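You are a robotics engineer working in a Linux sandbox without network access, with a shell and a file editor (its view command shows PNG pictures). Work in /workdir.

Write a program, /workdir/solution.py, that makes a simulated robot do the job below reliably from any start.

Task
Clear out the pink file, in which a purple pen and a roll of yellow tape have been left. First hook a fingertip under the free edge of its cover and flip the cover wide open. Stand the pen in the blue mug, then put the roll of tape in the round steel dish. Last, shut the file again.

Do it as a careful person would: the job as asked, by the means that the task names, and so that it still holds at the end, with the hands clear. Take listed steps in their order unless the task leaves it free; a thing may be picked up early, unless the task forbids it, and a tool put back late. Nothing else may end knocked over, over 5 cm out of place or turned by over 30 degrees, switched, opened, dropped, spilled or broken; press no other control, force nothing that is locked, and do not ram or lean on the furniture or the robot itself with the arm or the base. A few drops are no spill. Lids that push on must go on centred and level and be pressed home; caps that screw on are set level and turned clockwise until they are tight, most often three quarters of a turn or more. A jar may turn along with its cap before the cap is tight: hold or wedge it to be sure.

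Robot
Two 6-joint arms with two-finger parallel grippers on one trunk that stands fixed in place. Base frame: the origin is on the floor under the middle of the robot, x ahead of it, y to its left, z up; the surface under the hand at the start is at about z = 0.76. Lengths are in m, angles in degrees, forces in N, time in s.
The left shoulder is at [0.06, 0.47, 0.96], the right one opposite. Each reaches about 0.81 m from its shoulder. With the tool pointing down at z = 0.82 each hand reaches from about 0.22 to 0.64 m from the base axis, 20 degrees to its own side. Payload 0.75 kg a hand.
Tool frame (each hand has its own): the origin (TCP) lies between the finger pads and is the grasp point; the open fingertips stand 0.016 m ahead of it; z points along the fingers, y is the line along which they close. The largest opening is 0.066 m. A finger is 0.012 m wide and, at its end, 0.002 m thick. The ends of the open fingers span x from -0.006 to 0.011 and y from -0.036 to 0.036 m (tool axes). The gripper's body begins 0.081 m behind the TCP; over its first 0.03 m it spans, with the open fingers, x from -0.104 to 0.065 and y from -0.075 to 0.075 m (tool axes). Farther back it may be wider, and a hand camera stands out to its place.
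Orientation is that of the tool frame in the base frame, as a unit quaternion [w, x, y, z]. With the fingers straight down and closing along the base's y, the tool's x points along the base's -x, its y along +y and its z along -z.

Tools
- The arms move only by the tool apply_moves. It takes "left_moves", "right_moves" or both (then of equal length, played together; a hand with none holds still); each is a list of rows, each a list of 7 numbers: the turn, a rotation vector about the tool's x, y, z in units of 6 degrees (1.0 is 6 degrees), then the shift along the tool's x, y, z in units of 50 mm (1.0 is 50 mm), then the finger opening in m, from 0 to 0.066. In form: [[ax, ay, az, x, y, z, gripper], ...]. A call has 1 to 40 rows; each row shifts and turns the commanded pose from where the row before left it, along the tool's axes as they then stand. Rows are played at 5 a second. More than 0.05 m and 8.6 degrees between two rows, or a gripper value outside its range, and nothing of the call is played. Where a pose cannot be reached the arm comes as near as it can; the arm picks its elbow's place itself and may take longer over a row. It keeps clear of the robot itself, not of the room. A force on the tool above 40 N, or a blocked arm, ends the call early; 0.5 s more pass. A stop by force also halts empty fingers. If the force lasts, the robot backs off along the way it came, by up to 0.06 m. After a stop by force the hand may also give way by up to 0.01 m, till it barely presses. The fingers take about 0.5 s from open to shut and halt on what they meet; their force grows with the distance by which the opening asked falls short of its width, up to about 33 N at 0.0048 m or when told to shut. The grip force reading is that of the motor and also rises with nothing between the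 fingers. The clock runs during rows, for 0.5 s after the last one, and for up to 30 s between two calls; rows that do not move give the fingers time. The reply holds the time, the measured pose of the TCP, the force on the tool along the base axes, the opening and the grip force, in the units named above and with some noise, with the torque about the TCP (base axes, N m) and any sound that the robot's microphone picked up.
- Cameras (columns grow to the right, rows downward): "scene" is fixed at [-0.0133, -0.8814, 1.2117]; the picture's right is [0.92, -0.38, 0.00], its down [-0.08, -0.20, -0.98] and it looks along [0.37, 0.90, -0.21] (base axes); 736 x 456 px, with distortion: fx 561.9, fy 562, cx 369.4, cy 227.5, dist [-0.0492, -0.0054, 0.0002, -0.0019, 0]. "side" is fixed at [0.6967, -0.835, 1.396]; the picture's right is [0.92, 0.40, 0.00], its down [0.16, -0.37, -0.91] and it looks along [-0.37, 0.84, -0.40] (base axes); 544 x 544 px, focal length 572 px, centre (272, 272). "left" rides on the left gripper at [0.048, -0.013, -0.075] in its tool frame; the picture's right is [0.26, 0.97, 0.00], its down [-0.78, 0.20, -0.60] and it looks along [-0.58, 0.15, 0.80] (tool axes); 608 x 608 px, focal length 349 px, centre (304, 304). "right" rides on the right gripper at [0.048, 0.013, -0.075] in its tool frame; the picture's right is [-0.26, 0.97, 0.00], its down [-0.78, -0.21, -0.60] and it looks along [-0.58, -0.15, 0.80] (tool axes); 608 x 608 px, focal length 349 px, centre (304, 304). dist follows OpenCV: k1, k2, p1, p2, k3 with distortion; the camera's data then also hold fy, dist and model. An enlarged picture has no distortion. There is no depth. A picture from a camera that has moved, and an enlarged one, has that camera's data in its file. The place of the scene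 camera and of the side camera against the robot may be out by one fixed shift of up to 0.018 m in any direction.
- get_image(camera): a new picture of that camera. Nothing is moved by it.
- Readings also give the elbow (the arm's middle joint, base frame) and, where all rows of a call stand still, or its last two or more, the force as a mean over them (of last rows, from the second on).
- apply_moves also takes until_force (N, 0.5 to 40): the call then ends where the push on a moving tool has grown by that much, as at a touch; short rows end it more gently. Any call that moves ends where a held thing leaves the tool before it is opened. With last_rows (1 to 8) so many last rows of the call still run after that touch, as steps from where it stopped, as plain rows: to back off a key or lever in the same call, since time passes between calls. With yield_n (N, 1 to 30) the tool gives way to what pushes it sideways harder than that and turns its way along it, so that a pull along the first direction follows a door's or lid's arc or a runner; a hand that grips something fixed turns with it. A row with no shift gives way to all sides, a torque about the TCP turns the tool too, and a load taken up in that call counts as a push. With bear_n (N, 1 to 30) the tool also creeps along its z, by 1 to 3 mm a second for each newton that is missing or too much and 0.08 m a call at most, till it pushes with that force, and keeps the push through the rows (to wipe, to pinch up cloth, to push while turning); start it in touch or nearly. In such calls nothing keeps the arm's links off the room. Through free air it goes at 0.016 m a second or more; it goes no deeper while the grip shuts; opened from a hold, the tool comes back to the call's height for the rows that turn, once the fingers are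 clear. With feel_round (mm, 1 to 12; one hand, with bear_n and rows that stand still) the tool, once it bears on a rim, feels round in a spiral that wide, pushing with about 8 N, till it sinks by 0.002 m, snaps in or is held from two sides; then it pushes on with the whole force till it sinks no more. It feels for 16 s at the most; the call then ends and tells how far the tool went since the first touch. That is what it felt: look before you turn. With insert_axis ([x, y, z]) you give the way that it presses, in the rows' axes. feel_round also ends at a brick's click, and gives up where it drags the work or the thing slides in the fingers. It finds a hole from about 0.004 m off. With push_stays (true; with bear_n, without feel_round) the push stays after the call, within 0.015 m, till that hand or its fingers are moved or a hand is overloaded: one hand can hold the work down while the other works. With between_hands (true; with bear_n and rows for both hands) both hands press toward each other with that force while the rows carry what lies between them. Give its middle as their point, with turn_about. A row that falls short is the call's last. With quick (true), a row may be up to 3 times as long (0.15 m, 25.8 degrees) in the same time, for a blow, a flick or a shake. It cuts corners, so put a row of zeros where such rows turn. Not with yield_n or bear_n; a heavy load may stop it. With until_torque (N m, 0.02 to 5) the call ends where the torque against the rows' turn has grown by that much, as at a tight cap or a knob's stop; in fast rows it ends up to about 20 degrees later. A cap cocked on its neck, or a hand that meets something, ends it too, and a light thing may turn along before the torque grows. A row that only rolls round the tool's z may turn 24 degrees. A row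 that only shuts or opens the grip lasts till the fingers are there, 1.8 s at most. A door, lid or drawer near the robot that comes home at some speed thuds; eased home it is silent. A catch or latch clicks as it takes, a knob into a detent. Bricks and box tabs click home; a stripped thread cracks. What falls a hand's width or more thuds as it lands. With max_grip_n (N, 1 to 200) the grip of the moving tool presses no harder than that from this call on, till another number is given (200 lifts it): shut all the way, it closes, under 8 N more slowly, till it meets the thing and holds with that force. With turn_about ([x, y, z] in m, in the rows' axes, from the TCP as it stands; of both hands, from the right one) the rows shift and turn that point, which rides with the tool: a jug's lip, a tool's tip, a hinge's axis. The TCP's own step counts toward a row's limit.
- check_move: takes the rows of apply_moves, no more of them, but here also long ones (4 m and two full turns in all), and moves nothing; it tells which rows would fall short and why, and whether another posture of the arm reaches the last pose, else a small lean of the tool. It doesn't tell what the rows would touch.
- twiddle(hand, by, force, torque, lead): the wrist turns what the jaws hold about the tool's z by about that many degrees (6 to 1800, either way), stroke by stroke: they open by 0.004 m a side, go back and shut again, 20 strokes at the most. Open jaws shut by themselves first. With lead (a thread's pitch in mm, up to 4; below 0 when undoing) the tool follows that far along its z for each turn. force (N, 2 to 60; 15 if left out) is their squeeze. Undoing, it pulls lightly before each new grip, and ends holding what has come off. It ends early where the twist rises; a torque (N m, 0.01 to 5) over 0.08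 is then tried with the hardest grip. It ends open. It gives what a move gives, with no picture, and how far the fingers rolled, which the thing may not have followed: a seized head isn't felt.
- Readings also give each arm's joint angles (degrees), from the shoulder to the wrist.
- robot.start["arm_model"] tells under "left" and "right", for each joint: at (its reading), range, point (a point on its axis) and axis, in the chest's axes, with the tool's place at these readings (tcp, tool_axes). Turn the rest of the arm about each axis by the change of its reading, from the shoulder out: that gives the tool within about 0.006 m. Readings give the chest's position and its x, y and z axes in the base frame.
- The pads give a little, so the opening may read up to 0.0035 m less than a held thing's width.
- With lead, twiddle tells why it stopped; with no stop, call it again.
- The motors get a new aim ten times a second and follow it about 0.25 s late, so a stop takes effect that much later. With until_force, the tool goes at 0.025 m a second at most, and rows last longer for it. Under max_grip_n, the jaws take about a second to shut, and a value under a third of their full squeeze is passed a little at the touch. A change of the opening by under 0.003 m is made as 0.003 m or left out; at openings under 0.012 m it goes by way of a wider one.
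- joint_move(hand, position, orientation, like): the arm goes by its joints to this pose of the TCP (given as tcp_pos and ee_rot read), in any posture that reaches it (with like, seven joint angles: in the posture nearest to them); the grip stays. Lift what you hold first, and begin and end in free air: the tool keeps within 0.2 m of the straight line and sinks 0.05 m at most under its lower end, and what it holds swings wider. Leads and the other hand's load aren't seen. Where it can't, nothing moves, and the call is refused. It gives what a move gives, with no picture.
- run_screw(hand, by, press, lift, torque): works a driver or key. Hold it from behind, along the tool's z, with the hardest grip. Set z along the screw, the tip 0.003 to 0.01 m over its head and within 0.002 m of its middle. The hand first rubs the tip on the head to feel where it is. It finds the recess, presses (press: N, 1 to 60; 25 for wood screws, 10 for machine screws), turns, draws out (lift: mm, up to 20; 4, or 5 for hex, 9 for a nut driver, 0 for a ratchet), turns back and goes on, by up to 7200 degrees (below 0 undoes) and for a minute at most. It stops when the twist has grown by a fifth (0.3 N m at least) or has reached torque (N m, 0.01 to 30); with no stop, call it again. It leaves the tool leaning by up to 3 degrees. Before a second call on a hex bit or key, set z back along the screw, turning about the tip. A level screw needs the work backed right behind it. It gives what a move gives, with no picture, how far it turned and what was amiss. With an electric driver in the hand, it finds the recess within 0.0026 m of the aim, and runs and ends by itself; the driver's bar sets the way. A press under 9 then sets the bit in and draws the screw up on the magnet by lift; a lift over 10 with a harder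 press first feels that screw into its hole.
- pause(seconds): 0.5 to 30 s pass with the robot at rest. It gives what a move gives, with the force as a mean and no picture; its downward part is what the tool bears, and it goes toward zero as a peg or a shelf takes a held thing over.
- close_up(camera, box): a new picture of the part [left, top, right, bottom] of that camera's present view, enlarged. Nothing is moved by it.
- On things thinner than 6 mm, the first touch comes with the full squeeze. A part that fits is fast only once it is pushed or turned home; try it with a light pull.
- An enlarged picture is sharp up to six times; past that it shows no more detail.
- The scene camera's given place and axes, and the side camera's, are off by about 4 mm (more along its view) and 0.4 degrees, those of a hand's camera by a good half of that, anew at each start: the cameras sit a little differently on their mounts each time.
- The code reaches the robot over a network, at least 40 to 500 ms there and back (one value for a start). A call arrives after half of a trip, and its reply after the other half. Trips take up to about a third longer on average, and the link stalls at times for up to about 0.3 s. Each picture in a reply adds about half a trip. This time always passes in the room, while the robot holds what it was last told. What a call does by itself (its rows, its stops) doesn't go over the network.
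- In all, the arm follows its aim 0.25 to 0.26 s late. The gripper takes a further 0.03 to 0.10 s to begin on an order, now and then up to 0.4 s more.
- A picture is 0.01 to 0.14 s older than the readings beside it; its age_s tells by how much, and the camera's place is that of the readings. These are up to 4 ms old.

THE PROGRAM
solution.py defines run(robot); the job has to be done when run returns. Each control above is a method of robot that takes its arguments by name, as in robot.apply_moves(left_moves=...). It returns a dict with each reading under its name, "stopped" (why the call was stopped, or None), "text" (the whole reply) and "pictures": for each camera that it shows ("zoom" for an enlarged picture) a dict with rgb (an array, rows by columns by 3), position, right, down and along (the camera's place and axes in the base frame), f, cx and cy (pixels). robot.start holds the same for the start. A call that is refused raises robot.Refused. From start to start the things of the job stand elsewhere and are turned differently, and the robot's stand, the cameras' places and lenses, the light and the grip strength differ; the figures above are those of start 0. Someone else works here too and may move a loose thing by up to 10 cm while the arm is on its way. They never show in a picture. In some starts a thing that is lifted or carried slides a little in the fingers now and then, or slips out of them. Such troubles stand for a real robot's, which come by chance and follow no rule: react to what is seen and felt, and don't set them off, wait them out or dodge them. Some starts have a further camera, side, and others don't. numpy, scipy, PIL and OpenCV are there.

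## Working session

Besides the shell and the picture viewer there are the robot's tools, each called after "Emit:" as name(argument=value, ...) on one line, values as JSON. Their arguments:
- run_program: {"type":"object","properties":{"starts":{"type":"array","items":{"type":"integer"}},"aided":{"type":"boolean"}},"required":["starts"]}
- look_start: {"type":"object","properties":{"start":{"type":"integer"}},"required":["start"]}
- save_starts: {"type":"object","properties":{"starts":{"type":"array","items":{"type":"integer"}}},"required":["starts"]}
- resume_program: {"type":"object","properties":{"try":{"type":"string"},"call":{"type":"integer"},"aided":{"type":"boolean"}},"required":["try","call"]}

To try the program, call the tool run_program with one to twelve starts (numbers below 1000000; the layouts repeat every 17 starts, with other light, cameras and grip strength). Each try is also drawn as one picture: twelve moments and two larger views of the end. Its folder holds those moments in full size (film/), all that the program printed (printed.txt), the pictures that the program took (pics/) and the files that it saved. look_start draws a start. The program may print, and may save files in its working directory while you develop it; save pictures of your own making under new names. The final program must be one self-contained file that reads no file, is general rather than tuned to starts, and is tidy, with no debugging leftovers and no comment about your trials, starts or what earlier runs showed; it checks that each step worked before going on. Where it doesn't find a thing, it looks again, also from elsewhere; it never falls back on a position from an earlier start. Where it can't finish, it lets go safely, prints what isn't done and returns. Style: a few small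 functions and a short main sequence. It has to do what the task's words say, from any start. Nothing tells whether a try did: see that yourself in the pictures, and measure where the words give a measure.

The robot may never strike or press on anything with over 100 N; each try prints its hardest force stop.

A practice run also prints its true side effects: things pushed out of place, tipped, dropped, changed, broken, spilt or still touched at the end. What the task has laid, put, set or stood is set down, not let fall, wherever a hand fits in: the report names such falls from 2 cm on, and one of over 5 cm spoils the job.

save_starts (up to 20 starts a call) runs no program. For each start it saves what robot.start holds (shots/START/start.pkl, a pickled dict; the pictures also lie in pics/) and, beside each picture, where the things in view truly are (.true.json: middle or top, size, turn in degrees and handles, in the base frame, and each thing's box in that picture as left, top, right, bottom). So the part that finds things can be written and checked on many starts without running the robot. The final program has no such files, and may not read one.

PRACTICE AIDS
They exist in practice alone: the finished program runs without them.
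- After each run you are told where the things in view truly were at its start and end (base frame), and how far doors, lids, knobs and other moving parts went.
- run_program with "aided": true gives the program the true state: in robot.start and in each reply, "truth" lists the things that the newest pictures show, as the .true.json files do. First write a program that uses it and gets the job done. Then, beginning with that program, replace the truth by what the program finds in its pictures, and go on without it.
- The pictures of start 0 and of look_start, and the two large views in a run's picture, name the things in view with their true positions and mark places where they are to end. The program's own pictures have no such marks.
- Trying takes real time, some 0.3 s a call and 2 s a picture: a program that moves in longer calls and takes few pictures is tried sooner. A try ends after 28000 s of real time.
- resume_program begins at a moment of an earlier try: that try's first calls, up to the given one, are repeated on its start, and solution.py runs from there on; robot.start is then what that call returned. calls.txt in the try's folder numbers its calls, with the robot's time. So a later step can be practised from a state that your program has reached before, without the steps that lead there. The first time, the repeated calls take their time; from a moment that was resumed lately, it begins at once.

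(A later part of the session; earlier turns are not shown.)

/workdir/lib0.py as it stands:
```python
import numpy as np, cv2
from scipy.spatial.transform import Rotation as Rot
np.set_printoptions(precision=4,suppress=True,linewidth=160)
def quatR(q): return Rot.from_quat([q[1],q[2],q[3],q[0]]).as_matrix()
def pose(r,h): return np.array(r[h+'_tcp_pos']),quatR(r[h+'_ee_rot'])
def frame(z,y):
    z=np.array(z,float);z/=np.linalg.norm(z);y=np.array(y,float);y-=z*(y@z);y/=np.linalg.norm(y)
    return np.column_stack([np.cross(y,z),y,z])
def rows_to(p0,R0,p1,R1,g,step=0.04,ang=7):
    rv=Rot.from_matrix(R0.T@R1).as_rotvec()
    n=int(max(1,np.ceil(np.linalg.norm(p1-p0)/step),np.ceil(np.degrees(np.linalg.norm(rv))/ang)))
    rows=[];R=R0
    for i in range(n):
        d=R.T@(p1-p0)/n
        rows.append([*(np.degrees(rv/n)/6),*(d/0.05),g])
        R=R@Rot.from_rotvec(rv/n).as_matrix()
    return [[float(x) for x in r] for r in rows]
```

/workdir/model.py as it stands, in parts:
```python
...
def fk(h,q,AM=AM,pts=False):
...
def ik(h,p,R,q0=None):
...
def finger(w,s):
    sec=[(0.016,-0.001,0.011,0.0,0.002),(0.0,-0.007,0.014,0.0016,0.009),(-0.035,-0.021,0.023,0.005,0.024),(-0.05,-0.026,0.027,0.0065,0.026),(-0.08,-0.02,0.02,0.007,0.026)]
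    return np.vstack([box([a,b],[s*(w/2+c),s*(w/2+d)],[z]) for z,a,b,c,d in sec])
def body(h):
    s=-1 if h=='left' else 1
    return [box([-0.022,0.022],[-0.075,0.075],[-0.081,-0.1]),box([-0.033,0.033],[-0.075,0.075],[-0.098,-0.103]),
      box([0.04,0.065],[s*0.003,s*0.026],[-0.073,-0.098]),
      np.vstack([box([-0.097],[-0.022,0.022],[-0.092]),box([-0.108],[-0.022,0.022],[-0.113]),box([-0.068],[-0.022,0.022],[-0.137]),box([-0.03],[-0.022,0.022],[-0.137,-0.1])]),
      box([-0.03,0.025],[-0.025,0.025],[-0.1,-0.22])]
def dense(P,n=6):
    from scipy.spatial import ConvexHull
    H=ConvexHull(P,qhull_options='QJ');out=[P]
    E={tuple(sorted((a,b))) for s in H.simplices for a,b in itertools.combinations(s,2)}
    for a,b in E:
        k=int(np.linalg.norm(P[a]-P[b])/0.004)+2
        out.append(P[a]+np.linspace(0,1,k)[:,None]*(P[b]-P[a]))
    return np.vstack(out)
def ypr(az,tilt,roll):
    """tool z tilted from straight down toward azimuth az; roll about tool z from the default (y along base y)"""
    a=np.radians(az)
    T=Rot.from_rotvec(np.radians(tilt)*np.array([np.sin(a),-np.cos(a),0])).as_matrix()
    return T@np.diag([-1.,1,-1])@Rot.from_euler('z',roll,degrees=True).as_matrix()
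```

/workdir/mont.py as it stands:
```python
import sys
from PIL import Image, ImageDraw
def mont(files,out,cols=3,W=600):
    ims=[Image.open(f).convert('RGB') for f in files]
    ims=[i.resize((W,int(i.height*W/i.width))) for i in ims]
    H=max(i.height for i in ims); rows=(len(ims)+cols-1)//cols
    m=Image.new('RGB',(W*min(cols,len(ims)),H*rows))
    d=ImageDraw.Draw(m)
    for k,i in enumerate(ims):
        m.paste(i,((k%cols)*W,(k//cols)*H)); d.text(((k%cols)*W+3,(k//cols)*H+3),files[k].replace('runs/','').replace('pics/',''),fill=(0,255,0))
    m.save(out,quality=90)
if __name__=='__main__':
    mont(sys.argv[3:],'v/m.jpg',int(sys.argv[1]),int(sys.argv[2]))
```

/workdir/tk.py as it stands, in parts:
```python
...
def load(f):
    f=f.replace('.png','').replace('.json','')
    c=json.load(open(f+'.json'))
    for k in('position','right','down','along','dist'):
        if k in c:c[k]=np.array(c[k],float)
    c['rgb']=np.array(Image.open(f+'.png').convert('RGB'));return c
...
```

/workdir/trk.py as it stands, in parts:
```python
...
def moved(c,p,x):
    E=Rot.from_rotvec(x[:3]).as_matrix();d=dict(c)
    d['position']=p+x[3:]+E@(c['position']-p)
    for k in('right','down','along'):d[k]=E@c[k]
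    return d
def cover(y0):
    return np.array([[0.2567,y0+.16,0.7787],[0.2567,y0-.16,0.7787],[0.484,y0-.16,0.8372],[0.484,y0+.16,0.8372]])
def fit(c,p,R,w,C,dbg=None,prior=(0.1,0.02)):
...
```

```bash
cd /workdir; cat > t4.py <<'E'
from model import *
import sys
J6=[0,1,3,4,5,6]
def feats(h,q,am):
    p,R,P,A=fk(h,q,am,True)
    J=np.vstack([A.T,np.cross(A,p-P).T])[:,J6]
    coms=[(1,(P[1]+P[3])/2,0.79),(3,(P[3]+P[4])/2,0.32),(4,(P[4]+P[5])/2,0.41),(5,(P[5]+P[6])/2,0.12),(6,p-R[:,2]*0.09-R[:,0]*0.01,0.6)]
    tau=np.array([sum(A[j]@np.cross(c-P[j],[0,0,-9.81*m]) for k,c,m in coms if k>=j) for j in J6])
    return J,tau,R
for d in sys.argv[1:]:
  am,out=pickle.load(open(d+'/fit.pkl','rb'))
  for h in('left','right'):
    D=[o for o in out if o[0]==h]
    for name in ['j','j+tool','j+base','j+tool+base','j+tool+sag','j+tool+base+sag','j+tool+base+sag+rot']:
        M=[];y=[];W=[]
        for _,q,p,R,x,sd in D:
            J,tau,R=feats(h,q,am)
            cols=[J]
            if 'tool' in name: cols.append(np.vstack([np.zeros((3,3)),R]))
            if 'base' in name: cols.append(np.vstack([np.zeros((3,3)),np.eye(3)]))
            if 'sag' in name: cols.append((J*tau)[:,1:5])
            if 'rot' in name: cols.append(np.vstack([R,np.zeros((3,3))])[:,:2])
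            M.append(np.hstack(cols));y.append(x);W.append([1/0.005]*3+[1/0.0015]*3)
        M=np.vstack(M);y=np.concatenate(y);W=np.concatenate(W)
        b=np.linalg.lstsq(M*W[:,None],y*W,rcond=None)[0]
        r=(y-M@b).reshape(-1,6)
        print(d[-7:],h,name.ljust(20),'rms',np.degrees(r[:,:3].std(0)).round(2),(r[:,3:].std(0)*1000).round(1),'j',np.degrees(b[:6]).round(1),(b[6:]*1000).round(1))
E
python3 t4.py runs/004_start0 runs/004_start11
```

```text
_start0 left j                    rms [0.3  0.32 0.23] [2.9 2.1 1. ] j [ 1.8  0.6  0.1 -3.  -2.   0.5] []
_start0 left j+tool               rms [0.3  0.31 0.18] [2.2 0.6 0.7] j [ 1.7  0.   0.2 -3.  -1.6  0.5] [-2.3 -1.7  3.8]
_start0 left j+base               rms [0.19 0.18 0.17] [2.8 1.8 0.9] j [ 0.5  0.2 -0.5 -2.7 -1.1 -0.7] [-4.3 -6.2 -5.5]
_start0 left j+tool+base          rms [0.19 0.18 0.16] [1.9 0.8 0.5] j [ 0.5  0.5 -0.7 -2.7 -1.2 -0.7] [-3.1 -0.9  3.3 -7.8 -3.4 -2.8]
_start0 left j+tool+sag           rms [0.29 0.27 0.18] [2.1 0.9 1. ] j [ 1.9 -0.6 -3.  -3.2 -1.8  0.8] [-2.3 -1.3  4.1  3.4 15.7 -0.9 17.8]
_start0 left j+tool+base+sag      rms [0.19 0.18 0.16] [1.9 0.8 0.6] j [ 0.6  0.6 -1.5 -2.8 -1.2 -0.6] [-3.  -0.9  3.5 -7.7 -3.3 -2.5 -0.   4.3  0.3 -1.2]
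_start0 left j+tool+base+sag+rot  rms [0.16 0.15 0.15] [1.9 0.8 0.6] j [ 0.7  0.5 -1.  -2.7 -1.1 -0.5] [-2.9 -0.9  2.6 -6.8 -2.9 -3.9  0.2  1.4 -4.2  0.8 -3.3 -1.4]
_start0 right j                    rms [0.57 0.31 0.44] [3.2 3.9 1.4] j [-1.3 -0.6  0.2  2.9  2.6 -1.7] []
_start0 right j+tool               rms [0.57 0.32 0.41] [3.  3.4 1.5] j [-1.3  0.3 -0.2  2.9  2.2 -1.6] [-1.5  0.5 -7.6]
_start0 right j+base               rms [0.53 0.34 0.39] [3.1 3.5 1.6] j [-0.8  0.1  0.6  2.7  1.8 -1. ] [ 4.6 -2.7  9.2]
_start0 right j+tool+base          rms [0.53 0.33 0.38] [3.  3.4 1.5] j [-0.8  0.   0.4  2.7  2.  -1. ] [-0.7  0.5 -5.3  5.6 -1.1  3. ]
_start0 right j+tool+sag           rms [0.56 0.31 0.4 ] [3.  3.4 1.4] j [-1.3  0.9 -0.   2.8  2.2 -1.6] [-1.6  0.7 -7.3 -1.3 -0.9  9.6  0.2]
_start0 right j+tool+base+sag      rms [0.52 0.31 0.37] [3.  3.5 1.5] j [-0.8  0.6  0.9  2.6  2.1 -1. ] [ -0.8   0.7  -3.7   5.   -2.    5.   -1.1  -2.5  13.4 -10.7]
_start0 right j+tool+base+sag+rot  rms [0.45 0.31 0.35] [2.9 3.5 1.5] j [-1.3  0.5  0.1  2.6  2.3 -1.5] [ -0.9   0.3  -5.7   0.2   0.5   2.   -0.9   0.4   2.6 -15.7  -1.9   8. ]
start11 left j                    rms [0.27 0.16 0.24] [3.6 2.3 1.7] j [ 0.8  1.5 -1.9 -3.8  1.9 -1.5] []
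start11 left j+tool               rms [0.28 0.14 0.23] [2.1 1.3 1.9] j [ 0.9  1.3 -1.3 -3.9  1.5 -1.3] [-3.4 -2.2 -1.5]
start11 left j+base               rms [0.29 0.14 0.21] [3.8 2.  1.2] j [ 1.2  0.8 -0.9 -4.   1.7 -1. ] [ 4.7 -2.  -0.4]
start11 left j+tool+base          rms [0.29 0.14 0.2 ] [2.1 1.  1. ] j [ 1.2  0.2 -0.5 -4.   1.8 -1. ] [ -2.8  -3.1  -8.5   7.4  -5.6 -11.1]
start11 left j+tool+sag           rms [0.26 0.17 0.25] [2.  1.4 1.2] j [ 0.8  2.7 -5.9 -3.8  1.8 -1.3] [ -3.2  -2.3  -3.2  -2.8  21.4  -6.9 -27.5]
start11 left j+tool+base+sag      rms [0.17 0.17 0.17] [2.  1.1 1.1] j [ 1.5  0.3 -2.8 -4.1  2.7 -0.7] [ -2.7  -3.1  -9.9  10.4  -6.2 -12.3  -0.6  12.8  -5.6 -54.8]
start11 left j+tool+base+sag+rot  rms [0.14 0.16 0.15] [2.1 1.1 1. ] j [ 1.4  0.6 -1.3 -4.1  2.5 -0.8] [ -2.7  -3.1  -9.1   8.6  -5.8 -10.6  -1.    5.   -0.8 -49.7   2.7   1.2]
start11 right j                    rms [0.61 0.55 0.71] [4.  2.3 1. ] j [-2.1 -1.   0.4  5.5 -0.  -2. ] []
start11 right j+tool               rms [0.58 0.54 0.67] [4.4 2.3 1.1] j [-1.9 -0.7  0.6  5.5 -0.4 -1.8] [-1.6 -0.7 -2.9]
start11 right j+base               rms [0.36 0.53 0.51] [4.3 2.3 0.8] j [ 0.2 -1.4  1.3  5.1 -0.8  0.2] [11.  -8.9  3.3]
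start11 right j+tool+base          rms [0.36 0.54 0.5 ] [3.9 2.2 1. ] j [ 0.3 -1.3  1.3  5.  -0.9  0.3] [  0.5   2.6   2.7  11.4 -12.4   5.5]
start11 right j+tool+sag           rms [0.52 0.53 0.75] [4.  2.5 1. ] j [-2.  -0.   0.6  5.7  0.1 -2. ] [ -1.8  -0.4  -2.9  -3.9   0.1  21.5 -37.4]
start11 right j+tool+base+sag      rms [0.4  0.48 0.52] [3.7 2.2 0.9] j [ 0.2 -0.6  2.1  5.1 -0.9  0.2] [  0.2   2.7   5.5   9.3 -14.    7.8  -2.5  -5.2  13.3   3.7]
start11 right j+tool+base+sag+rot  rms [0.35 0.44 0.45] [3.8 2.2 1. ] j [-0.4 -1.   2.7  5.  -0.9 -0.2] [  0.3   2.2   4.2   7.2 -10.6   6.   -0.7  -8.4   5.1   9.7  -5.    8.2]
```

```bash
cd /workdir; cat > t5.py <<'E'
from model import *
def aim(az,tilt):
    a,t=np.radians([az,tilt]);return np.array([np.cos(a)*np.sin(t),np.sin(a)*np.sin(t),-np.cos(t)])
A=[0,20,45,90,130,170]
def sweep(al,y0):
    r=np.interp(al,A,[0.205,0.2,0.195,0.18,0.15,0.125]);az=np.interp(al,A,[75,75,75,72,68,64]);tl=np.interp(al,A,[55,62,68,72,68,62])
    a=np.radians(al);n=np.array([np.sin(a),0,np.cos(a)])
    R=frame(aim(az,tl),n)
    e=np.array([0.484-r*np.cos(a),y0-0.16,0.836+r*np.sin(a)])
    return e-R@[0.005,0,-0.016],R
h='right'
B=[dense(b) for b in body(h)];F=[dense(finger(0.066,s)) for s in(-1,1)]
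for y0 in(-0.15,0.1,0.2):
    R=frame(aim(75,35),[0,0,1]);p=np.array([0.264,y0-0.16+0.009,0.767])-R@[0.005,-0.033,0.016]
    q,e=ik(h,p,R);print('hook',p,q.round(0),round(e,4))
    P=np.vstack(B+F)@R.T+p; print(' plat',np.hypot(np.maximum(P[:,0]-0.18,0),np.maximum(P[:,2]-0.833,0)).min())
    for al in range(0,171,10):
        p,R=sweep(al,y0);q,e=ik(h,p,R,q)
        a=np.radians(al);n=np.array([np.sin(a),0,np.cos(a)]);u=np.array([-np.cos(a),0,np.sin(a)])
        def cd(P):
            Q=P@R.T+p-[0.484,y0-0.16,0.836]
            return np.sqrt((Q@n)**2+np.minimum(Q[:,1],0)**2+np.maximum(0,np.maximum(-Q@u,Q@u-0.235))**2).min()
        tips=(np.array([[0.005,-0.033,0.016],[0.005,0.033,0.016]])@R.T+p)[:,1]-(y0-0.16)
        P=np.vstack(B+F)@R.T+p
        if al%20==10 or al==0:print(al,q[[0,1,3,4,5,6]].round(0),round(e,4),'body',round(min(cd(b) for b in B),3),'fingers',[round(cd(f),3) for f in F],'depth',tips.round(3),'zmin',P[:,2].min().round(3),'xmin',P[:,0].min().round(3))
E
python3 t5.py
```

```text
hook [ 0.2735 -0.285   0.799 ] [ 22.   9.   0. 153.  99.  28. -57.] 0.0
 plat 0.031215174027877494
0 [  4.  14. 155. 102.  52. -77.] 0.0 body 0.052 fingers [np.float64(0.034), np.float64(0.009)] depth [0.007 0.044] zmin 0.789 xmin 0.204
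10 [  2.   7. 155.  95.  55. -57.] 0.0 body 0.048 fingers [np.float64(0.033), np.float64(0.014)] depth [0.012 0.041] zmin 0.824 xmin 0.212
30 [ -1.  -2. 149.  87.  61. -22.] 0.0 body 0.042 fingers [np.float64(0.034), np.float64(0.024)] depth [0.02  0.036] zmin 0.887 xmin 0.227
50 [ -2.  -2. 138.  84.  65.   6.] 0.0 body 0.039 fingers [np.float64(0.034), np.float64(0.031)] depth [0.027 0.03 ] zmin 0.928 xmin 0.264
70 [ -1.   3. 125.  83.  66.  31.] 0.0 body 0.037 fingers [np.float64(0.028), np.float64(0.035)] depth [0.033 0.025] zmin 0.939 xmin 0.32
90 [ -1.  13. 112.  84.  66.  53.] 0.0 body 0.04 fingers [np.float64(0.022), np.float64(0.034)] depth [0.038 0.02 ] zmin 0.937 xmin 0.387
110 [ -0.  22. 101.  83.  63.  75.] 0.0 body 0.043 fingers [np.float64(0.017), np.float64(0.034)] depth [0.042 0.015] zmin 0.916 xmin 0.433
130 [ 0. 31. 93. 83. 60. 96.] 0.0 body 0.053 fingers [np.float64(0.012), np.float64(0.035)] depth [0.044 0.011] zmin 0.889 xmin 0.459
150 [  1.  38.  89.  83.  56. 118.] 0.0 body 0.061 fingers [np.float64(0.01), np.float64(0.034)] depth [0.045 0.008] zmin 0.857 xmin 0.462
170 [  2.  42.  89.  84.  52. 137.] 0.0 body 0.041 fingers [np.float64(0.011), np.float64(0.032)] depth [0.042 0.009] zmin 0.811 xmin 0.465
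hook [ 0.2735 -0.035   0.799 ] [ 60.  27.   0. 115.  67.   9.  11.] 0.0001
 plat 0.031215174027877494
0 [ 55.  25. 127. 146.  30. -71.] 0.0 body 0.052 fingers [np.float64(0.034), np.float64(0.009)] depth [0.007 0.044] zmin 0.789 xmin 0.204
10 [ 54.  20. 128. 142.  30. -57.] 0.0 body 0.048 fingers [np.float64(0.033), np.float64(0.014)] depth [0.012 0.041] zmin 0.824 xmin 0.212
30 [ 49.  14. 125. 130.  31. -26.] 0.0 body 0.042 fingers [np.float64(0.034), np.float64(0.024)] depth [0.02  0.036] zmin 0.887 xmin 0.227
50 [ 43.  13. 117. 115.  32.   6.] 0.0 body 0.039 fingers [np.float64(0.034), np.float64(0.031)] depth [0.027 0.03 ] zmin 0.928 xmin 0.264
70 [ 38.  16. 106. 103.  34.  36.] 0.0 body 0.037 fingers [np.float64(0.028), np.float64(0.035)] depth [0.033 0.025] zmin 0.939 xmin 0.32
90 [33. 24. 94. 97. 37. 61.] 0.0 body 0.04 fingers [np.float64(0.022), np.float64(0.034)] depth [0.038 0.02 ] zmin 0.937 xmin 0.387
110 [30. 34. 82. 90. 37. 88.] 0.0001 body 0.043 fingers [np.float64(0.017), np.float64(0.034)] depth [0.042 0.015] zmin 0.916 xmin 0.433
130 [ 29.  42.  72.  86.  36. 112.] 0.0001 body 0.053 fingers [np.float64(0.012), np.float64(0.035)] depth [0.044 0.011] zmin 0.889 xmin 0.459
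150 [ 29.  49.  66.  83.  34. 137.] 0.0001 body 0.061 fingers [np.float64(0.01), np.float64(0.034)] depth [0.045 0.008] zmin 0.857 xmin 0.462
170 [ 29.  54.  65.  83.  30. 160.] 0.0 body 0.041 fingers [np.float64(0.011), np.float64(0.032)] depth [0.042 0.009] zmin 0.811 xmin 0.465
hook [0.2735 0.065  0.799 ] [67. 39.  0. 92. 18. 16. 65.] 0.0
 plat 0.031215174027877494
0 [ 63.  34. 107. 147.  18. -65.] 0.0001 body 0.052 fingers [np.float64(0.034), np.float64(0.009)] depth [0.007 0.044] zmin 0.789 xmin 0.204
10 [ 62.  30. 108. 144.  19. -52.] 0.0 body 0.048 fingers [np.float64(0.033), np.float64(0.014)] depth [0.012 0.041] zmin 0.824 xmin 0.212
30 [ 58.  25. 106. 132.  20. -22.] 0.0001 body 0.042 fingers [np.float64(0.034), np.float64(0.024)] depth [0.02  0.036] zmin 0.887 xmin 0.227
50 [ 53.  24.  99. 115.  22.  13.] 0.0001 body 0.039 fingers [np.float64(0.034), np.float64(0.031)] depth [0.027 0.03 ] zmin 0.928 xmin 0.264
70 [48. 28. 88. 98. 24. 47.] 0.0001 body 0.037 fingers [np.float64(0.028), np.float64(0.035)] depth [0.033 0.025] zmin 0.939 xmin 0.32
90 [43. 35. 75. 89. 28. 75.] 0.0001 body 0.04 fingers [np.float64(0.022), np.float64(0.034)] depth [0.038 0.02 ] zmin 0.937 xmin 0.387
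110 [ 40.  45.  60.  77.  29. 107.] 0.0001 body 0.043 fingers [np.float64(0.017), np.float64(0.034)] depth [0.042 0.015] zmin 0.916 xmin 0.433
130 [ 38.  55.  47.  68.  30. 137.] 0.0001 body 0.053 fingers [np.float64(0.012), np.float64(0.035)] depth [0.044 0.011] zmin 0.889 xmin 0.459
150 [ 37.  65.  36.  58.  31. 170.] 0.0 body 0.061 fingers [np.float64(0.01), np.float64(0.034)] depth [0.045 0.008] zmin 0.857 xmin 0.462
170 [ 38.  70.  32.  53.  29. 175.] 0.0768 body 0.041 fingers [np.float64(0.011), np.float64(0.032)] depth [0.042 0.009] zmin 0.811 xmin 0.465
```

```bash
cd /workdir; cat > dev1.py <<'E'
def aim(az,tilt):
    a,t=np.radians([az,tilt]);return np.array([np.cos(a)*np.sin(t),np.sin(a)*np.sin(t),-np.cos(t)])
class Arm:
    def __init__(s,robot,h):
        s.robot=robot;s.h=h;s.r=robot.start;s.p,s.R=pose(s.r,h);s.x=np.zeros(6);s.g=0.066;s.lag=np.zeros(3)
    def true(s):
        p,R=pose(s.r,s.h);return p+s.x[3:],Rot.from_rotvec(s.x[:3]).as_matrix()@R
    def go(s,poses,step=0.03,ang=6,**kw):
        rows=[]
        for p,R in poses:
            p=np.array(p)-s.x[3:]+s.lag;R=Rot.from_rotvec(-s.x[:3]).as_matrix()@R
            rows+=rows_to(s.p,s.R,p,R,s.g,step,ang);s.p,s.R=p,R
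        for i in range(0,len(rows),40):
            s.r=s.robot.apply_moves(**{s.h+'_moves':rows[i:i+40]},**kw)
        t,T=s.true()
        print('go',np.array(poses[-1][0]),'err',((t-poses[-1][0])*1000).round(1),np.degrees(Rot.from_matrix(T@poses[-1][1].T).as_rotvec()).round(1),'lag',(s.lag*1000).round(0),s.r['stopped'],s.r[s.h+'_force'],s.r[s.h+'_joint angles'],[t['now'] for t in s.r['truth'] if 'now' in t and t['name']=='file cover'],s.r.get('sound'))
    def settle(s,p,R,n=3):
        s.go([(p,R)])
        for i in range(n):
            e=p-s.true()[0]
            if np.abs(e).max()<0.0015:break
            s.lag+=e*0.9;s.go([(p,R)])
    def look(s,y0,use=True):
        c=s.robot.get_image(camera=s.h)['pictures'][s.h];p,R=pose(s.r,s.h)
        try:
            x,n,res,sd=fit(moved(c,p,s.x),p+s.x[3:],Rot.from_rotvec(s.x[:3]).as_matrix()@R,s.g,cover(y0),f'fit{s.r["clock"]}.png',prior=(0.1,0.02) if not s.x.any() else (0.02,0.005))
        except Exception as e: print(e);return
        print('fit',np.degrees(x[:3]).round(2),(x[3:]*1000).round(1),n,res.round(2),(sd[3:]*1000).round(1))
        if use:s.x=s.x+x
def sweep(al,y0):
    A=[0,20,45,90,130,170]
    r=np.interp(al,A,[0.205,0.2,0.195,0.18,0.15,0.125]);az=np.interp(al,A,[90,88,85,80,72,66]);tl=np.interp(al,A,[55,62,68,72,68,62])
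    a=np.radians(al);n=np.array([np.sin(a),0,np.cos(a)])
    R=frame(aim(az,tl),n)
    e=np.array([0.484-r*np.cos(a),y0-0.16,0.836+r*np.sin(a)])
    return e-R@[0.005,0,-0.018],R
def run(robot):
    y0=[t for t in robot.start['truth'] if t['name']=='file cover'][0]['centre'][1]
    L=Arm(robot,'left');L.go([([0.3,0.55,1.15],ypr(0,0,0))])
    a=Arm(robot,'right')
    R=frame(aim(88,33),[0,0,1]);off=R@[0.005,-0.033,0.016]
    tip=np.array([0.265,y0-0.16,0.768])
    a.go([(tip+[0.03,-0.01,0.17]-off,R)]);a.look(y0)
    a.go([(tip+[0.0,-0.015,0.08]-off,R)]);a.look(y0)
    a.settle(tip+[0,-0.012,0.02]-off,R);a.look(y0)
    a.settle(tip+[0,-0.008,0.0]-off,R);a.look(y0,False)
    zoom=lambda:robot.close_up(camera='side',box=[180,280,320,420])
    zoom()
    a.go([(tip+[0,0.009,0.0]-off,R)],step=0.004);a.look(y0,False);zoom()
    a.go([(tip+[-0.002,0.012,0.02]-off,R)],step=0.004);robot.get_image(camera='right');zoom()
    a.go([(tip+[-0.002,0.025,0.04]-off,R)],step=0.005);robot.get_image(camera='right');zoom()
    for A in ([0,10,20],[30,40,50],[60,70,80],[90,100],[110,120],[130,140]):
        a.go([sweep(x,y0) for x in A]);robot.get_image(camera='scene');robot.get_image(camera='right')
    p,R=sweep(140,y0)
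    a.go([(p+[0,-0.07,0.02],R)]);print(a.r['text']);robot.get_image(camera='scene')
    a.go([([0.3,-0.35,1.1],frame(aim(60,20),[0,1,0]))]);robot.get_image(camera='scene')
    L.go([([0.33,y0+0.06,1.02],ypr(-45,10,0))]);robot.get_image(camera='left');robot.get_image(camera='side')
E
build(){ (cat lib0.py; echo "import itertools"; echo "from PIL import Image; from scipy.optimize import least_squares"; sed -n '/^def camR/,/^def truth/p' tk.py | head -n -1; sed -n '/^def box/,$p' model.py; sed -n '/^def pink/,/^if __name__/p' trk.py | head -n -1; cat $1) > solution.py; }; build dev1.py; python3 -c "import solution"
```

```text
(no output)
```

Emit:
run_program(starts=[0], aided=true)

```text
start 0: the program ran to its end; ended at 45 s after 50 calls; force stops 0; side effects: none; picture: runs/005_start0/film.png
truly, at the start (base frame, m): file cover middle [0.371, 0.15, 0.807], turned to -14.5 degrees (shut -15.0, open 170.0); mug blue top [0.394, 0.441, 0.767], turned -90.0 degrees; insulating tape middle [0.435, 0.055, 0.785], turned -90.0 degrees; parts dish top [0.372, -0.147, 0.774], turned -147.0 degrees; spiral notebook middle [0.31, -0.41, 0.765], turned 6.0 degrees; lever arch file middle [0.37, 0.15, 0.797], turned -180.0 degrees; mug middle [0.394, 0.423, 0.807], turned -90.0 degrees
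truly, at the end (base frame, m): file cover middle [0.375, 0.158, 0.807], turned to -14.5 degrees (shut -15.0, open 170.0); mug blue top [0.394, 0.441, 0.767], turned -90.0 degrees; insulating tape middle [0.436, 0.062, 0.785], turned -91.0 degrees; parts dish top [0.372, -0.147, 0.774], turned -147.0 degrees; lever arch file middle [0.374, 0.158, 0.797], turned 179.0 degrees; mug middle [0.394, 0.423, 0.807], turned -90.0 degrees; spiral notebook middle [0.31, -0.41, 0.765], turned 6.0 degrees; steel parts dish middle [0.372, -0.147, 0.781], turned -147.0 degrees; monitor middle [0.785, 0.264, 1.014], turned -91.0 degrees; spiral notebook middle [0.575, -0.445, 0.781], turned -157.0 degrees
truly, parts that move: file cover turns from -15 (shut) to 170 (open) degrees: -14.5 at the start, -14.5 to -13 on the way, -14.5 at the end; left monitor power button slides from 0 (shut) to 2 (open) mm: -0 at the start, -0 to -0 on the way, -0 at the end
2.8  0.4  0.1] lag [ 0. -1.  6.] None [-0.2, -0.6, -9.8] [63.8, 32.6, 0.0, 102.2, 33.8, 18.9, 34.6] [-14.5] None
go [0.2687 0.0338 0.8394] err [ -1.1 -12.7 -24.9] [-3.6  0.9  0.1] lag [ 0. -1.  6.] None [-3.7, -6.5, -10.0] [64.4, 32.4, 0.0, 98.8, 27.0, 22.7, 42.3] [-13.0] None
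go [0.3012 0.0048 0.8943] err [ -0.2  -3.4 -13.5] [-2.1  0.3  0.1] lag [ 0. -1.  6.] None [7.3, 12.2, -9.5] [53.5, 25.2, 0.0, 115.0, 116.4, 32.7, -29.7] [-14.5] None
go [0.3644 0.0049 0.9739] err [ -0.2  -2.5 -18.8] [-2.3  1.   0.2] lag [ 0. -1.  6.] None [-1.4, 1.1, -7.9] [46.6, 21.8, 0.0, 106.6, 104.4, 35.6, 13.8] [-14.5] None
go [0.4556 0.0051 1.0061] err [-1.2 -0.1  2. ] [-0.9 -0.4  0. ] lag [ 0. -1.  6.] None [-15.9, -10.6, 0.1] [39.4, 26.8, 0.0, 89.3, 92.4, 38.6, 55.2] [-14.5] None
go [0.5167 0.0052 0.9953] err [-2.9 -1.4  1.6] [-0.5 -0.4  0.4] lag [ 0. -1.  6.] None [-14.1, -10.6, 1.7] [35.7, 35.0, 0.0, 77.6, 88.1, 39.7, 78.7] [-14.5] None
go [0.5649 0.0052 0.9617] err [-2.5 -3.   3.2] [-0.7 -0.2  0.6] lag [ 0. -1.  6.] None [-18.5, -12.0, 2.1] [33.7, 43.4, 0.0, 67.4, 83.5, 37.6, 102.9] [-14.5] None
go [0.5958 0.0054 0.918 ] err [-2.1 -1.9  0.9] [-0.7  0.1  0.7] lag [ 0. -1.  6.] None [-18.8, -12.8, 4.0] [33.2, 51.6, 0.0, 59.3, 80.1, 34.7, 127.9] [-14.5] None
go [ 0.5958 -0.0646  0.938 ] err [  1.   -1.6 -23. ] [-1.5  1.7  0. ] lag [ 0. -1.  6.] None [20.2, 11.0, -5.8] [26.8, 45.0, 0.0, 72.1, 84.4, 39.3, 119.6] [-14.5] None
clock: 35.7
left_tcp_pos: [0.2977, 0.5483, 1.1503]
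left_ee_rot: [-0.004, 0.0, 1.0, -0.007]
left_force: [-8.2, -3.9, -8.9]
left_ft_torque: [-0.02, 0.43, 0.06]
left_width: 0.066
left_finger_force: 0.1
left_joint angles: [-18.7, -17.8, 0.0, 91.2, 0.6, 107.3, -18.6]
left_elbow: [0.0271, 0.459, 1.2639]
right_tcp_pos: [0.5865, -0.0636, 0.9117]
right_ee_rot: [-0.457, 0.816, 0.194, 0.296]
right_force: [20.2, 11.0, -5.8]
right_ft_torque: [-0.29, -0.15, -0.34]
right_width: 0.066
right_finger_force: 0.1
right_joint angles: [26.8, 45.0, 0.0, 72.1, 84.4, 39.3, 119.6]
right_elbow: [0.2871, -0.3558, 1.1301]
right joints allow a turn about the tool's z of: [50.0, -290.0]
chest position: [0.0001, -0.0001, 0.9599]
chest axes: [[1.0, 0.0, 0.0], [0.0, 1.0, 0.0], [0.0, 0.0, 1.0]]
go [ 0.3  -0.35  1.1 ] err [2.3 0.8 5.2] [-0.2  0.2 -0.1] lag [ 0. -1.  6.] None [10.2, 3.8, 7.0] [18.3, -29.9, 0.0, 112.7, 13.0, 79.6, 15.3] [-14.5] None
go [0.33 0.21 1.02] err [-3.2  2.8 -0.8] [0.1 0.5 0.2] lag [0. 0. 0.] None [-9.8, 9.7, -5.2] [43.6, -3.5, 0.0, 102.5, 0.6, 71.5, 43.6] [-14.5] None
```

```bash
cd /workdir; R=runs/005_start0; head -20 $R/printed.txt; ls $R/pics | grep png | tr '\n' ' '; ls $R; python3 mont.py 4 450 $(ls $R/pics/*zoom.png) $(ls $R/fit*.png | sort -V | tail -4) $(ls $R/pics/*right.png | sed -n 7,9p)
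```

```text
go [0.3  0.55 1.15] err [-2.6 -2.7  0.1] [-0.5  0.6 -0.1] lag [0. 0. 0.] None [-9.4, -4.2, -9.3] [-18.3, -17.8, 0.0, 91.2, 0.3, 107.4, -18.3] [-14.5] None
go [ 0.3007 -0.0012  0.9694] err [-2.5 -3.5 -4.7] [-1.4 -0.5  0.4] lag [0. 0. 0.] None [-7.3, -13.1, -1.2] [57.0, 17.1, 0.0, 91.3, 21.8, 45.9, 46.8] [-14.5] None
fit [-0.58  3.12  0.17] [ 0.3 -8.3  6.4] [70 69 42 55] 0.13 [0.6 0.3 0.6]
go [ 0.2707 -0.0062  0.8794] err [ 2.1 -1.5  1.7] [-0.1 -0.4  0.2] lag [0. 0. 0.] None [2.7, 2.6, 5.9] [61.2, 22.0, 0.0, 103.5, 28.3, 25.4, 39.5] [-14.5] None
fit [ 0.46  0.18 -0.52] [ 7.7 -0.3 -3.4] [59 73 33 27] 0.18 [0.4 0.2 1.3]
go [ 0.2707 -0.0032  0.8194] err [ 2.8 -2.1  1.2] [-0.2 -0.6  0. ] lag [0. 0. 0.] None [2.7, 2.5, 5.8] [62.4, 28.8, 0.0, 105.5, 38.3, 17.7, 29.0] [-14.5] None
go [ 0.2707 -0.0032  0.8194] err [-0.5 -1.6 -1.5] [-0.4 -0.4  0.2] lag [-2.  2. -1.] None [-1.4, -5.8, 4.0] [62.7, 29.1, 0.0, 105.5, 38.2, 17.6, 29.4] [-14.5] None
go [ 0.2707 -0.0032  0.8194] err [-0.2 -1.9 -2.3] [-0.6 -0.4 -0. ] lag [-2.  3.  0.] None [-5.5, -11.7, 3.6] [62.7, 29.2, 0.0, 105.5, 37.6, 17.6, 29.9] [-14.5] None
go [ 0.2707 -0.0032  0.8194] err [ 1.   0.8 -0.4] [-0.5 -0.6 -0.2] lag [-2.  5.  2.] None [-7.0, -13.5, 3.1] [62.9, 29.3, 0.0, 104.8, 36.3, 17.8, 31.4] [-14.5] None
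fit [-0.37 -0.24 -0.34] [2.3 6.1 0.3] [55 49 26  0] 0.22 [0.5 0.4 3.3]
go [0.2707 0.0008 0.7994] err [1.5 5.9 2.2] [-0.2 -0.6 -0. ] lag [-2.  5.  2.] None [-1.2, -0.7, 5.3] [63.0, 31.9, 0.0, 104.8, 44.5, 15.8, 22.9] [-14.5] None
go [0.2707 0.0008 0.7994] err [-2.1  0.4 -3. ] [-0.5 -0.1  0.3] lag [-3. -0.  0.] None [2.1, 4.7, 2.5] [62.9, 31.9, 0.0, 106.0, 47.1, 15.7, 20.1] [-14.5] None
go [0.2707 0.0008 0.7994] err [-1.9  0.1 -3.2] [-0.7 -0.   0.1] lag [-1. -1.  3.] None [1.1, 6.2, -2.8] [62.9, 31.9, 0.0, 106.0, 46.9, 15.7, 20.6] [-14.5] None
go [0.2707 0.0008 0.7994] err [-1.7 -1.  -3.4] [-1.  -0.   0.1] lag [ 0. -1.  6.] None [-2.5, 3.6, -3.3] [62.8, 31.9, 0.0, 106.0, 45.9, 15.8, 21.6] [-14.5] None
fit [  0.29 -14.57  -0.03] [ 35.6  12.  -48.5] [11 22 15  0] 0.12 [3.8 0.8 3.3]
go [0.2707 0.0178 0.7994] err [ 2.4 -4.6  3.3] [-0.7 -0.7 -0.1] lag [ 0. -1.  6.] None [-6.9, -13.7, 3.2] [63.3, 32.7, 0.0, 102.8, 39.6, 16.8, 28.3] [-14.5] None
fit [ 0.09 -0.16  0.02] [ 1.  -5.1 -0.1] [48 60 20  0] 0.14 [0.6 0.2 2.4]
go [0.2687 0.0208 0.8194] err [ -0.4 -10.2 -18.5] [-2.8  0.4  0.1] lag [ 0. -1.  6.] None [-0.2, -0.6, -9.8] [63.8, 32.6, 0.0, 102.2, 33.8, 18.9, 34.6] [-14.5] None
go [0.2687 0.0338 0.8394] err [ -1.1 -12.7 -24.9] [-3.6  0.9  0.1] lag [ 0. -1.  6.] None [-3.7, -6.5, -10.0] [64.4, 32.4, 0.0, 98.8, 27.0, 22.7, 42.3] [-13.0] None
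go [0.3012 0.0048 0.8943] err [ -0.2  -3.4 -13.5] [-2.1  0.3  0.1] lag [ 0. -1.  6.] None [7.3, 12.2, -9.5] [53.5, 25.2, 0.0, 115.0, 116.4, 32.7, -29.7] [-14.5] None
000_left.png 000_right.png 000_scene.png 000_side.png 004_right.png 006_right.png 012_right.png 017_right.png 018_zoom.png 021_right.png 022_zoom.png 024_right.png 025_zoom.png 027_right.png 028_zoom.png 031_scene.png 032_right.png 034_scene.png 035_right.png 037_scene.png 038_right.png 040_scene.png 041_right.png 043_scene.png 044_right.png 046_scene.png 047_right.png 049_scene.png 052_scene.png 054_left.png 055_side.png calls.txt
film
film.png
fit12.3.png
fit16.2.png
fit18.2.png
fit6.8.png
fit8.6.png
pics
printed.txt
solution.py
```

View /workdir/v/m.jpg

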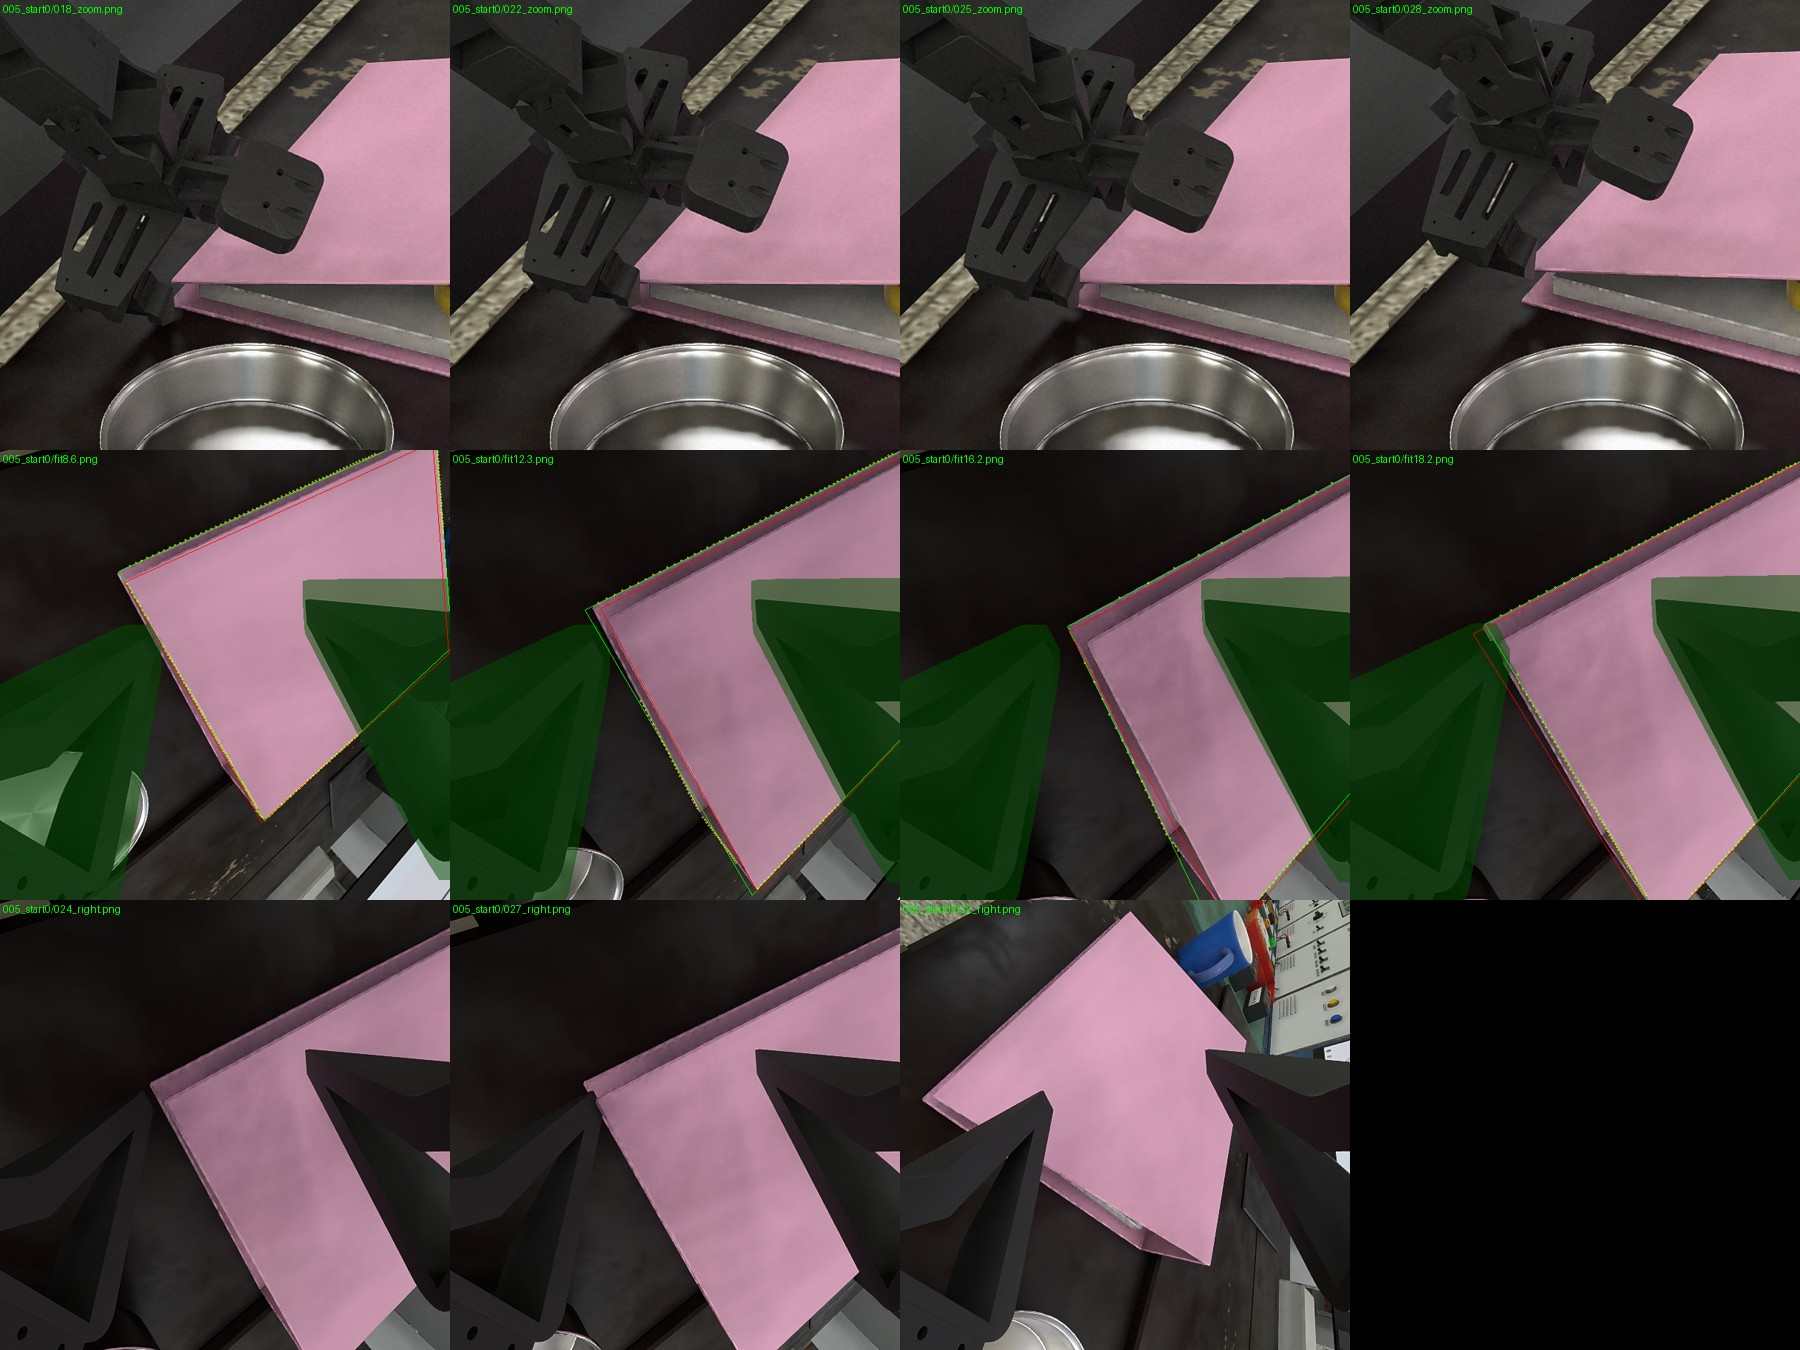

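```bash
cd /workdir; cat > t6.py <<'E'
from model import *
import sys
J6=[0,1,3,4,5,6]
def feats(h,q,am):
    p,R,P,A=fk(h,q,am,True)
    J=np.vstack([A.T,np.cross(A,p-P).T])[:,J6]
    coms=[(1,(P[1]+P[3])/2,0.79),(3,(P[3]+P[4])/2,0.32),(4,(P[4]+P[5])/2,0.41),(5,(P[5]+P[6])/2,0.12),(6,p-R[:,2]*0.09-R[:,0]*0.01,0.6)]
    tau=np.array([sum(A[j]@np.cross(c-P[j],[0,0,-9.81*m]) for k,c,m in coms if k>=j) for j in J6])
    return J,tau,R,p
if __name__=='__main__':
 for d in sys.argv[1:]:
  am,log=pickle.load(open(d+'/log.pkl','rb'));qp=None
  for L in log:
    h=L['h'];p,R=pose(L['r'],h);q=np.array(L['r'][h+'_joint angles']);J,tau,Rf,pf=feats(h,q,am)
    e=np.r_[Rot.from_matrix(L['cmd'][1]@R.T).as_rotvec(),L['cmd'][0]-p]
    dq=np.degrees(np.linalg.solve(J,e))
    if qp is not None and h=='right': print(h[0],'move',(q-qp)[J6].round(0),'lag',dq.round(2),'tau',tau.round(1)[1:5],'fkerr',((pf-p)*1000).round(1))
    qp=q
E
python3 t6.py runs/004_start0 runs/004_start11
```

```text
r move [-10.  20. -54.  37.  52. -33.] lag [-0.35  0.39 -1.69  1.03  0.97 -0.25] tau [ 7.9  3.7 -0.   0.3] fkerr [0.5 0.1 0.7]
r move [  2.  -7.  16.  -2. -11.   1.] lag [-0.05 -2.41 -0.2   0.71 -0.06  0.12] tau [7.4 3.7 0.  0.3] fkerr [0.4 0.2 0.4]
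r move [ 16.   8.  -4. -37.   0.  24.] lag [-0.01  0.02 -0.99  0.55  0.36  0.08] tau [7.9 3.7 0.4 0.2] fkerr [-0.2 -0.2 -0.7]
r move [ -4. -13.  26.   4. -22.   4.] lag [-0.32 -2.58  0.37  1.02 -0.57 -0.45] tau [6.9 3.6 0.3 0.3] fkerr [-0.   0.1 -0.2]
r move [  0.  23. -50.  11.  37. -15.] lag [-0.28 -0.68  0.13  1.01 -0.01 -0.11] tau [8.4 3.6 0.3 0.2] fkerr [-0.3  0.5 -0.1]
r move [  0. -19.  42. -10. -30.  13.] lag [-0.14 -3.21  1.21  0.53 -1.05  0.06] tau [7.2 3.6 0.3 0.2] fkerr [ 0.4 -0.  -0.1]
r move [-24. -19.  29.  66. -17. -61.] lag [-0.3  -1.75  0.12  1.34  0.08 -0.75] tau [ 5.6  3.6 -0.2  0.3] fkerr [-0.4  0.4  0.4]
r move [ 12.  19. -53. -41.  46. -53.] lag [-0.1   0.06 -0.8   0.58  0.4  -0.29] tau [7.2 3.7 0.  0.3] fkerr [-0.4  0.1 -0.4]
r move [ -5.  -3.  30.  11. -36. -10.] lag [-0.08 -2.68  1.24  1.27 -1.27 -0.52] tau [ 7.   3.7 -0.1  0.4] fkerr [ 0.5 -0.  -0.3]
r move [  9.  16. -39. -14.  26. 194.] lag [ 0.13 -0.2  -0.47  0.74  0.13  0.4 ] tau [8.1 3.7 0.1 0.2] fkerr [ 0.2 -0.1  0.5]
r move [  1. -25.  55.  -4. -42. -81.] lag [-0.36 -2.61  1.11  1.43 -1.23 -1.47] tau [6.3 3.6 0.1 0.4] fkerr [ 0.5 -0.4 -0.1]
r move [ -9.   3. -20.  18.  28. -64.] lag [-0.35 -0.22 -0.18  1.   -0.16 -0.86] tau [ 6.7  3.8 -0.1  0.4] fkerr [-0.3  0.   0.4]
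r move [  3.  27. -58.  -6.  42.   6.] lag [ 0.02 -1.17  1.47  0.3  -0.75  0.26] tau [8.1 3.4 0.  0.2] fkerr [ 0.1 -0.2 -0.5]
r move [ -4.  20. -37. -12.  43.  14.] lag [-0.27  0.7  -0.7  -0.23 -0.04  0.26] tau [ 3.6  3.6 -0.2  0.2] fkerr [ 0.3 -0.2  0.6]
r move [-1. -6.  6.  0. -4. -1.] lag [-0.03 -0.48 -0.01  0.04 -0.46  0.07] tau [ 3.1  3.6 -0.2  0.2] fkerr [-0.   0.  -0.2]
r move [ 33.  -0.  12. -54. -18.  61.] lag [-0.02  0.65  0.21  0.13 -0.23 -0.32] tau [2.9 3.5 0.3 0.2] fkerr [-0.1  0.3 -0.2]
r move [-15. -10.  11.  24. -14. -28.] lag [-0.51 -0.62  0.17  1.11 -0.22 -1.18] tau [2.1 3.6 0.1 0.4] fkerr [-0.2 -0.5 -0.1]
r move [  9.  14. -19.  -4.  21.   9.] lag [-0.32  0.74 -0.79  0.56 -0.04 -0.48] tau [3.3 3.5 0.2 0.2] fkerr [ 0.1 -0.1 -0.2]
r move [ -5. -12.  16.  -3. -17.  -0.] lag [-0.2  -0.29 -0.    0.22 -0.23 -0.22] tau [2.2 3.6 0.2 0.4] fkerr [-0. -0. -0.]
r move [-55.   7.  -4.  67.  34. -88.] lag [ 0.14  0.23 -0.5   0.04 -0.32  0.23] tau [ 2.5  3.2 -0.4 -0.1] fkerr [ 0.  -0.1 -0. ]
r move [ 33.   0. -22. -40.   1. -38.] lag [ 0.32 -0.87 -0.74 -0.12  0.09  0.38] tau [ 3.   3.7 -0.1  0.2] fkerr [-0.2  0.   0.1]
r move [ 16.   8.  -7.  -7.   1. 107.] lag [-0.14  0.56 -0.57  0.24 -0.18 -0.07] tau [3.8 3.6 0.  0.2] fkerr [ 0.2  0.2 -0.1]
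r move [ -26.   -4.   24.   31.  -25. -135.] lag [-0.35  0.66  0.32  0.41  0.02 -0.64] tau [ 3.2  3.4 -0.3  0.2] fkerr [ 0.3 -0.3  0.3]
r move [ 23.   2. -10. -27.   0. 219.] lag [ 0.32  0.62 -0.65 -0.09  0.05  0.37] tau [ 3.6  3.5 -0.   0.3] fkerr [-0.4  0.2 -0.2]
r move [ -15.  -18.   27.   31.  -12. -127.] lag [-0.39 -0.35  0.29  0.58 -0.12 -0.96] tau [ 1.8  3.5 -0.2  0.3] fkerr [ 0.1 -0.2  0.2]
r move [ -7.  10. -21. -12.  25. -36.] lag [-0.29  0.38 -0.39 -0.02 -0.19 -0.38] tau [ 2.8  3.6 -0.3  0.2] fkerr [0.  0.2 0.4]
r move [ 14.   7. -18. -17.  13.  23.] lag [ 0.08  0.67 -0.91 -0.16  0.29 -0.1 ] tau [ 3.6  3.6 -0.1  0.2] fkerr [-0.1  0.1 -0. ]
r move [  4.  10. -16.   0.   5. 139.] lag [ 0.15  0.47 -0.73 -0.19  0.16  0.45] tau [ 4.5  3.6 -0.1  0.1] fkerr [ 0.  -0.2  0.1]
```

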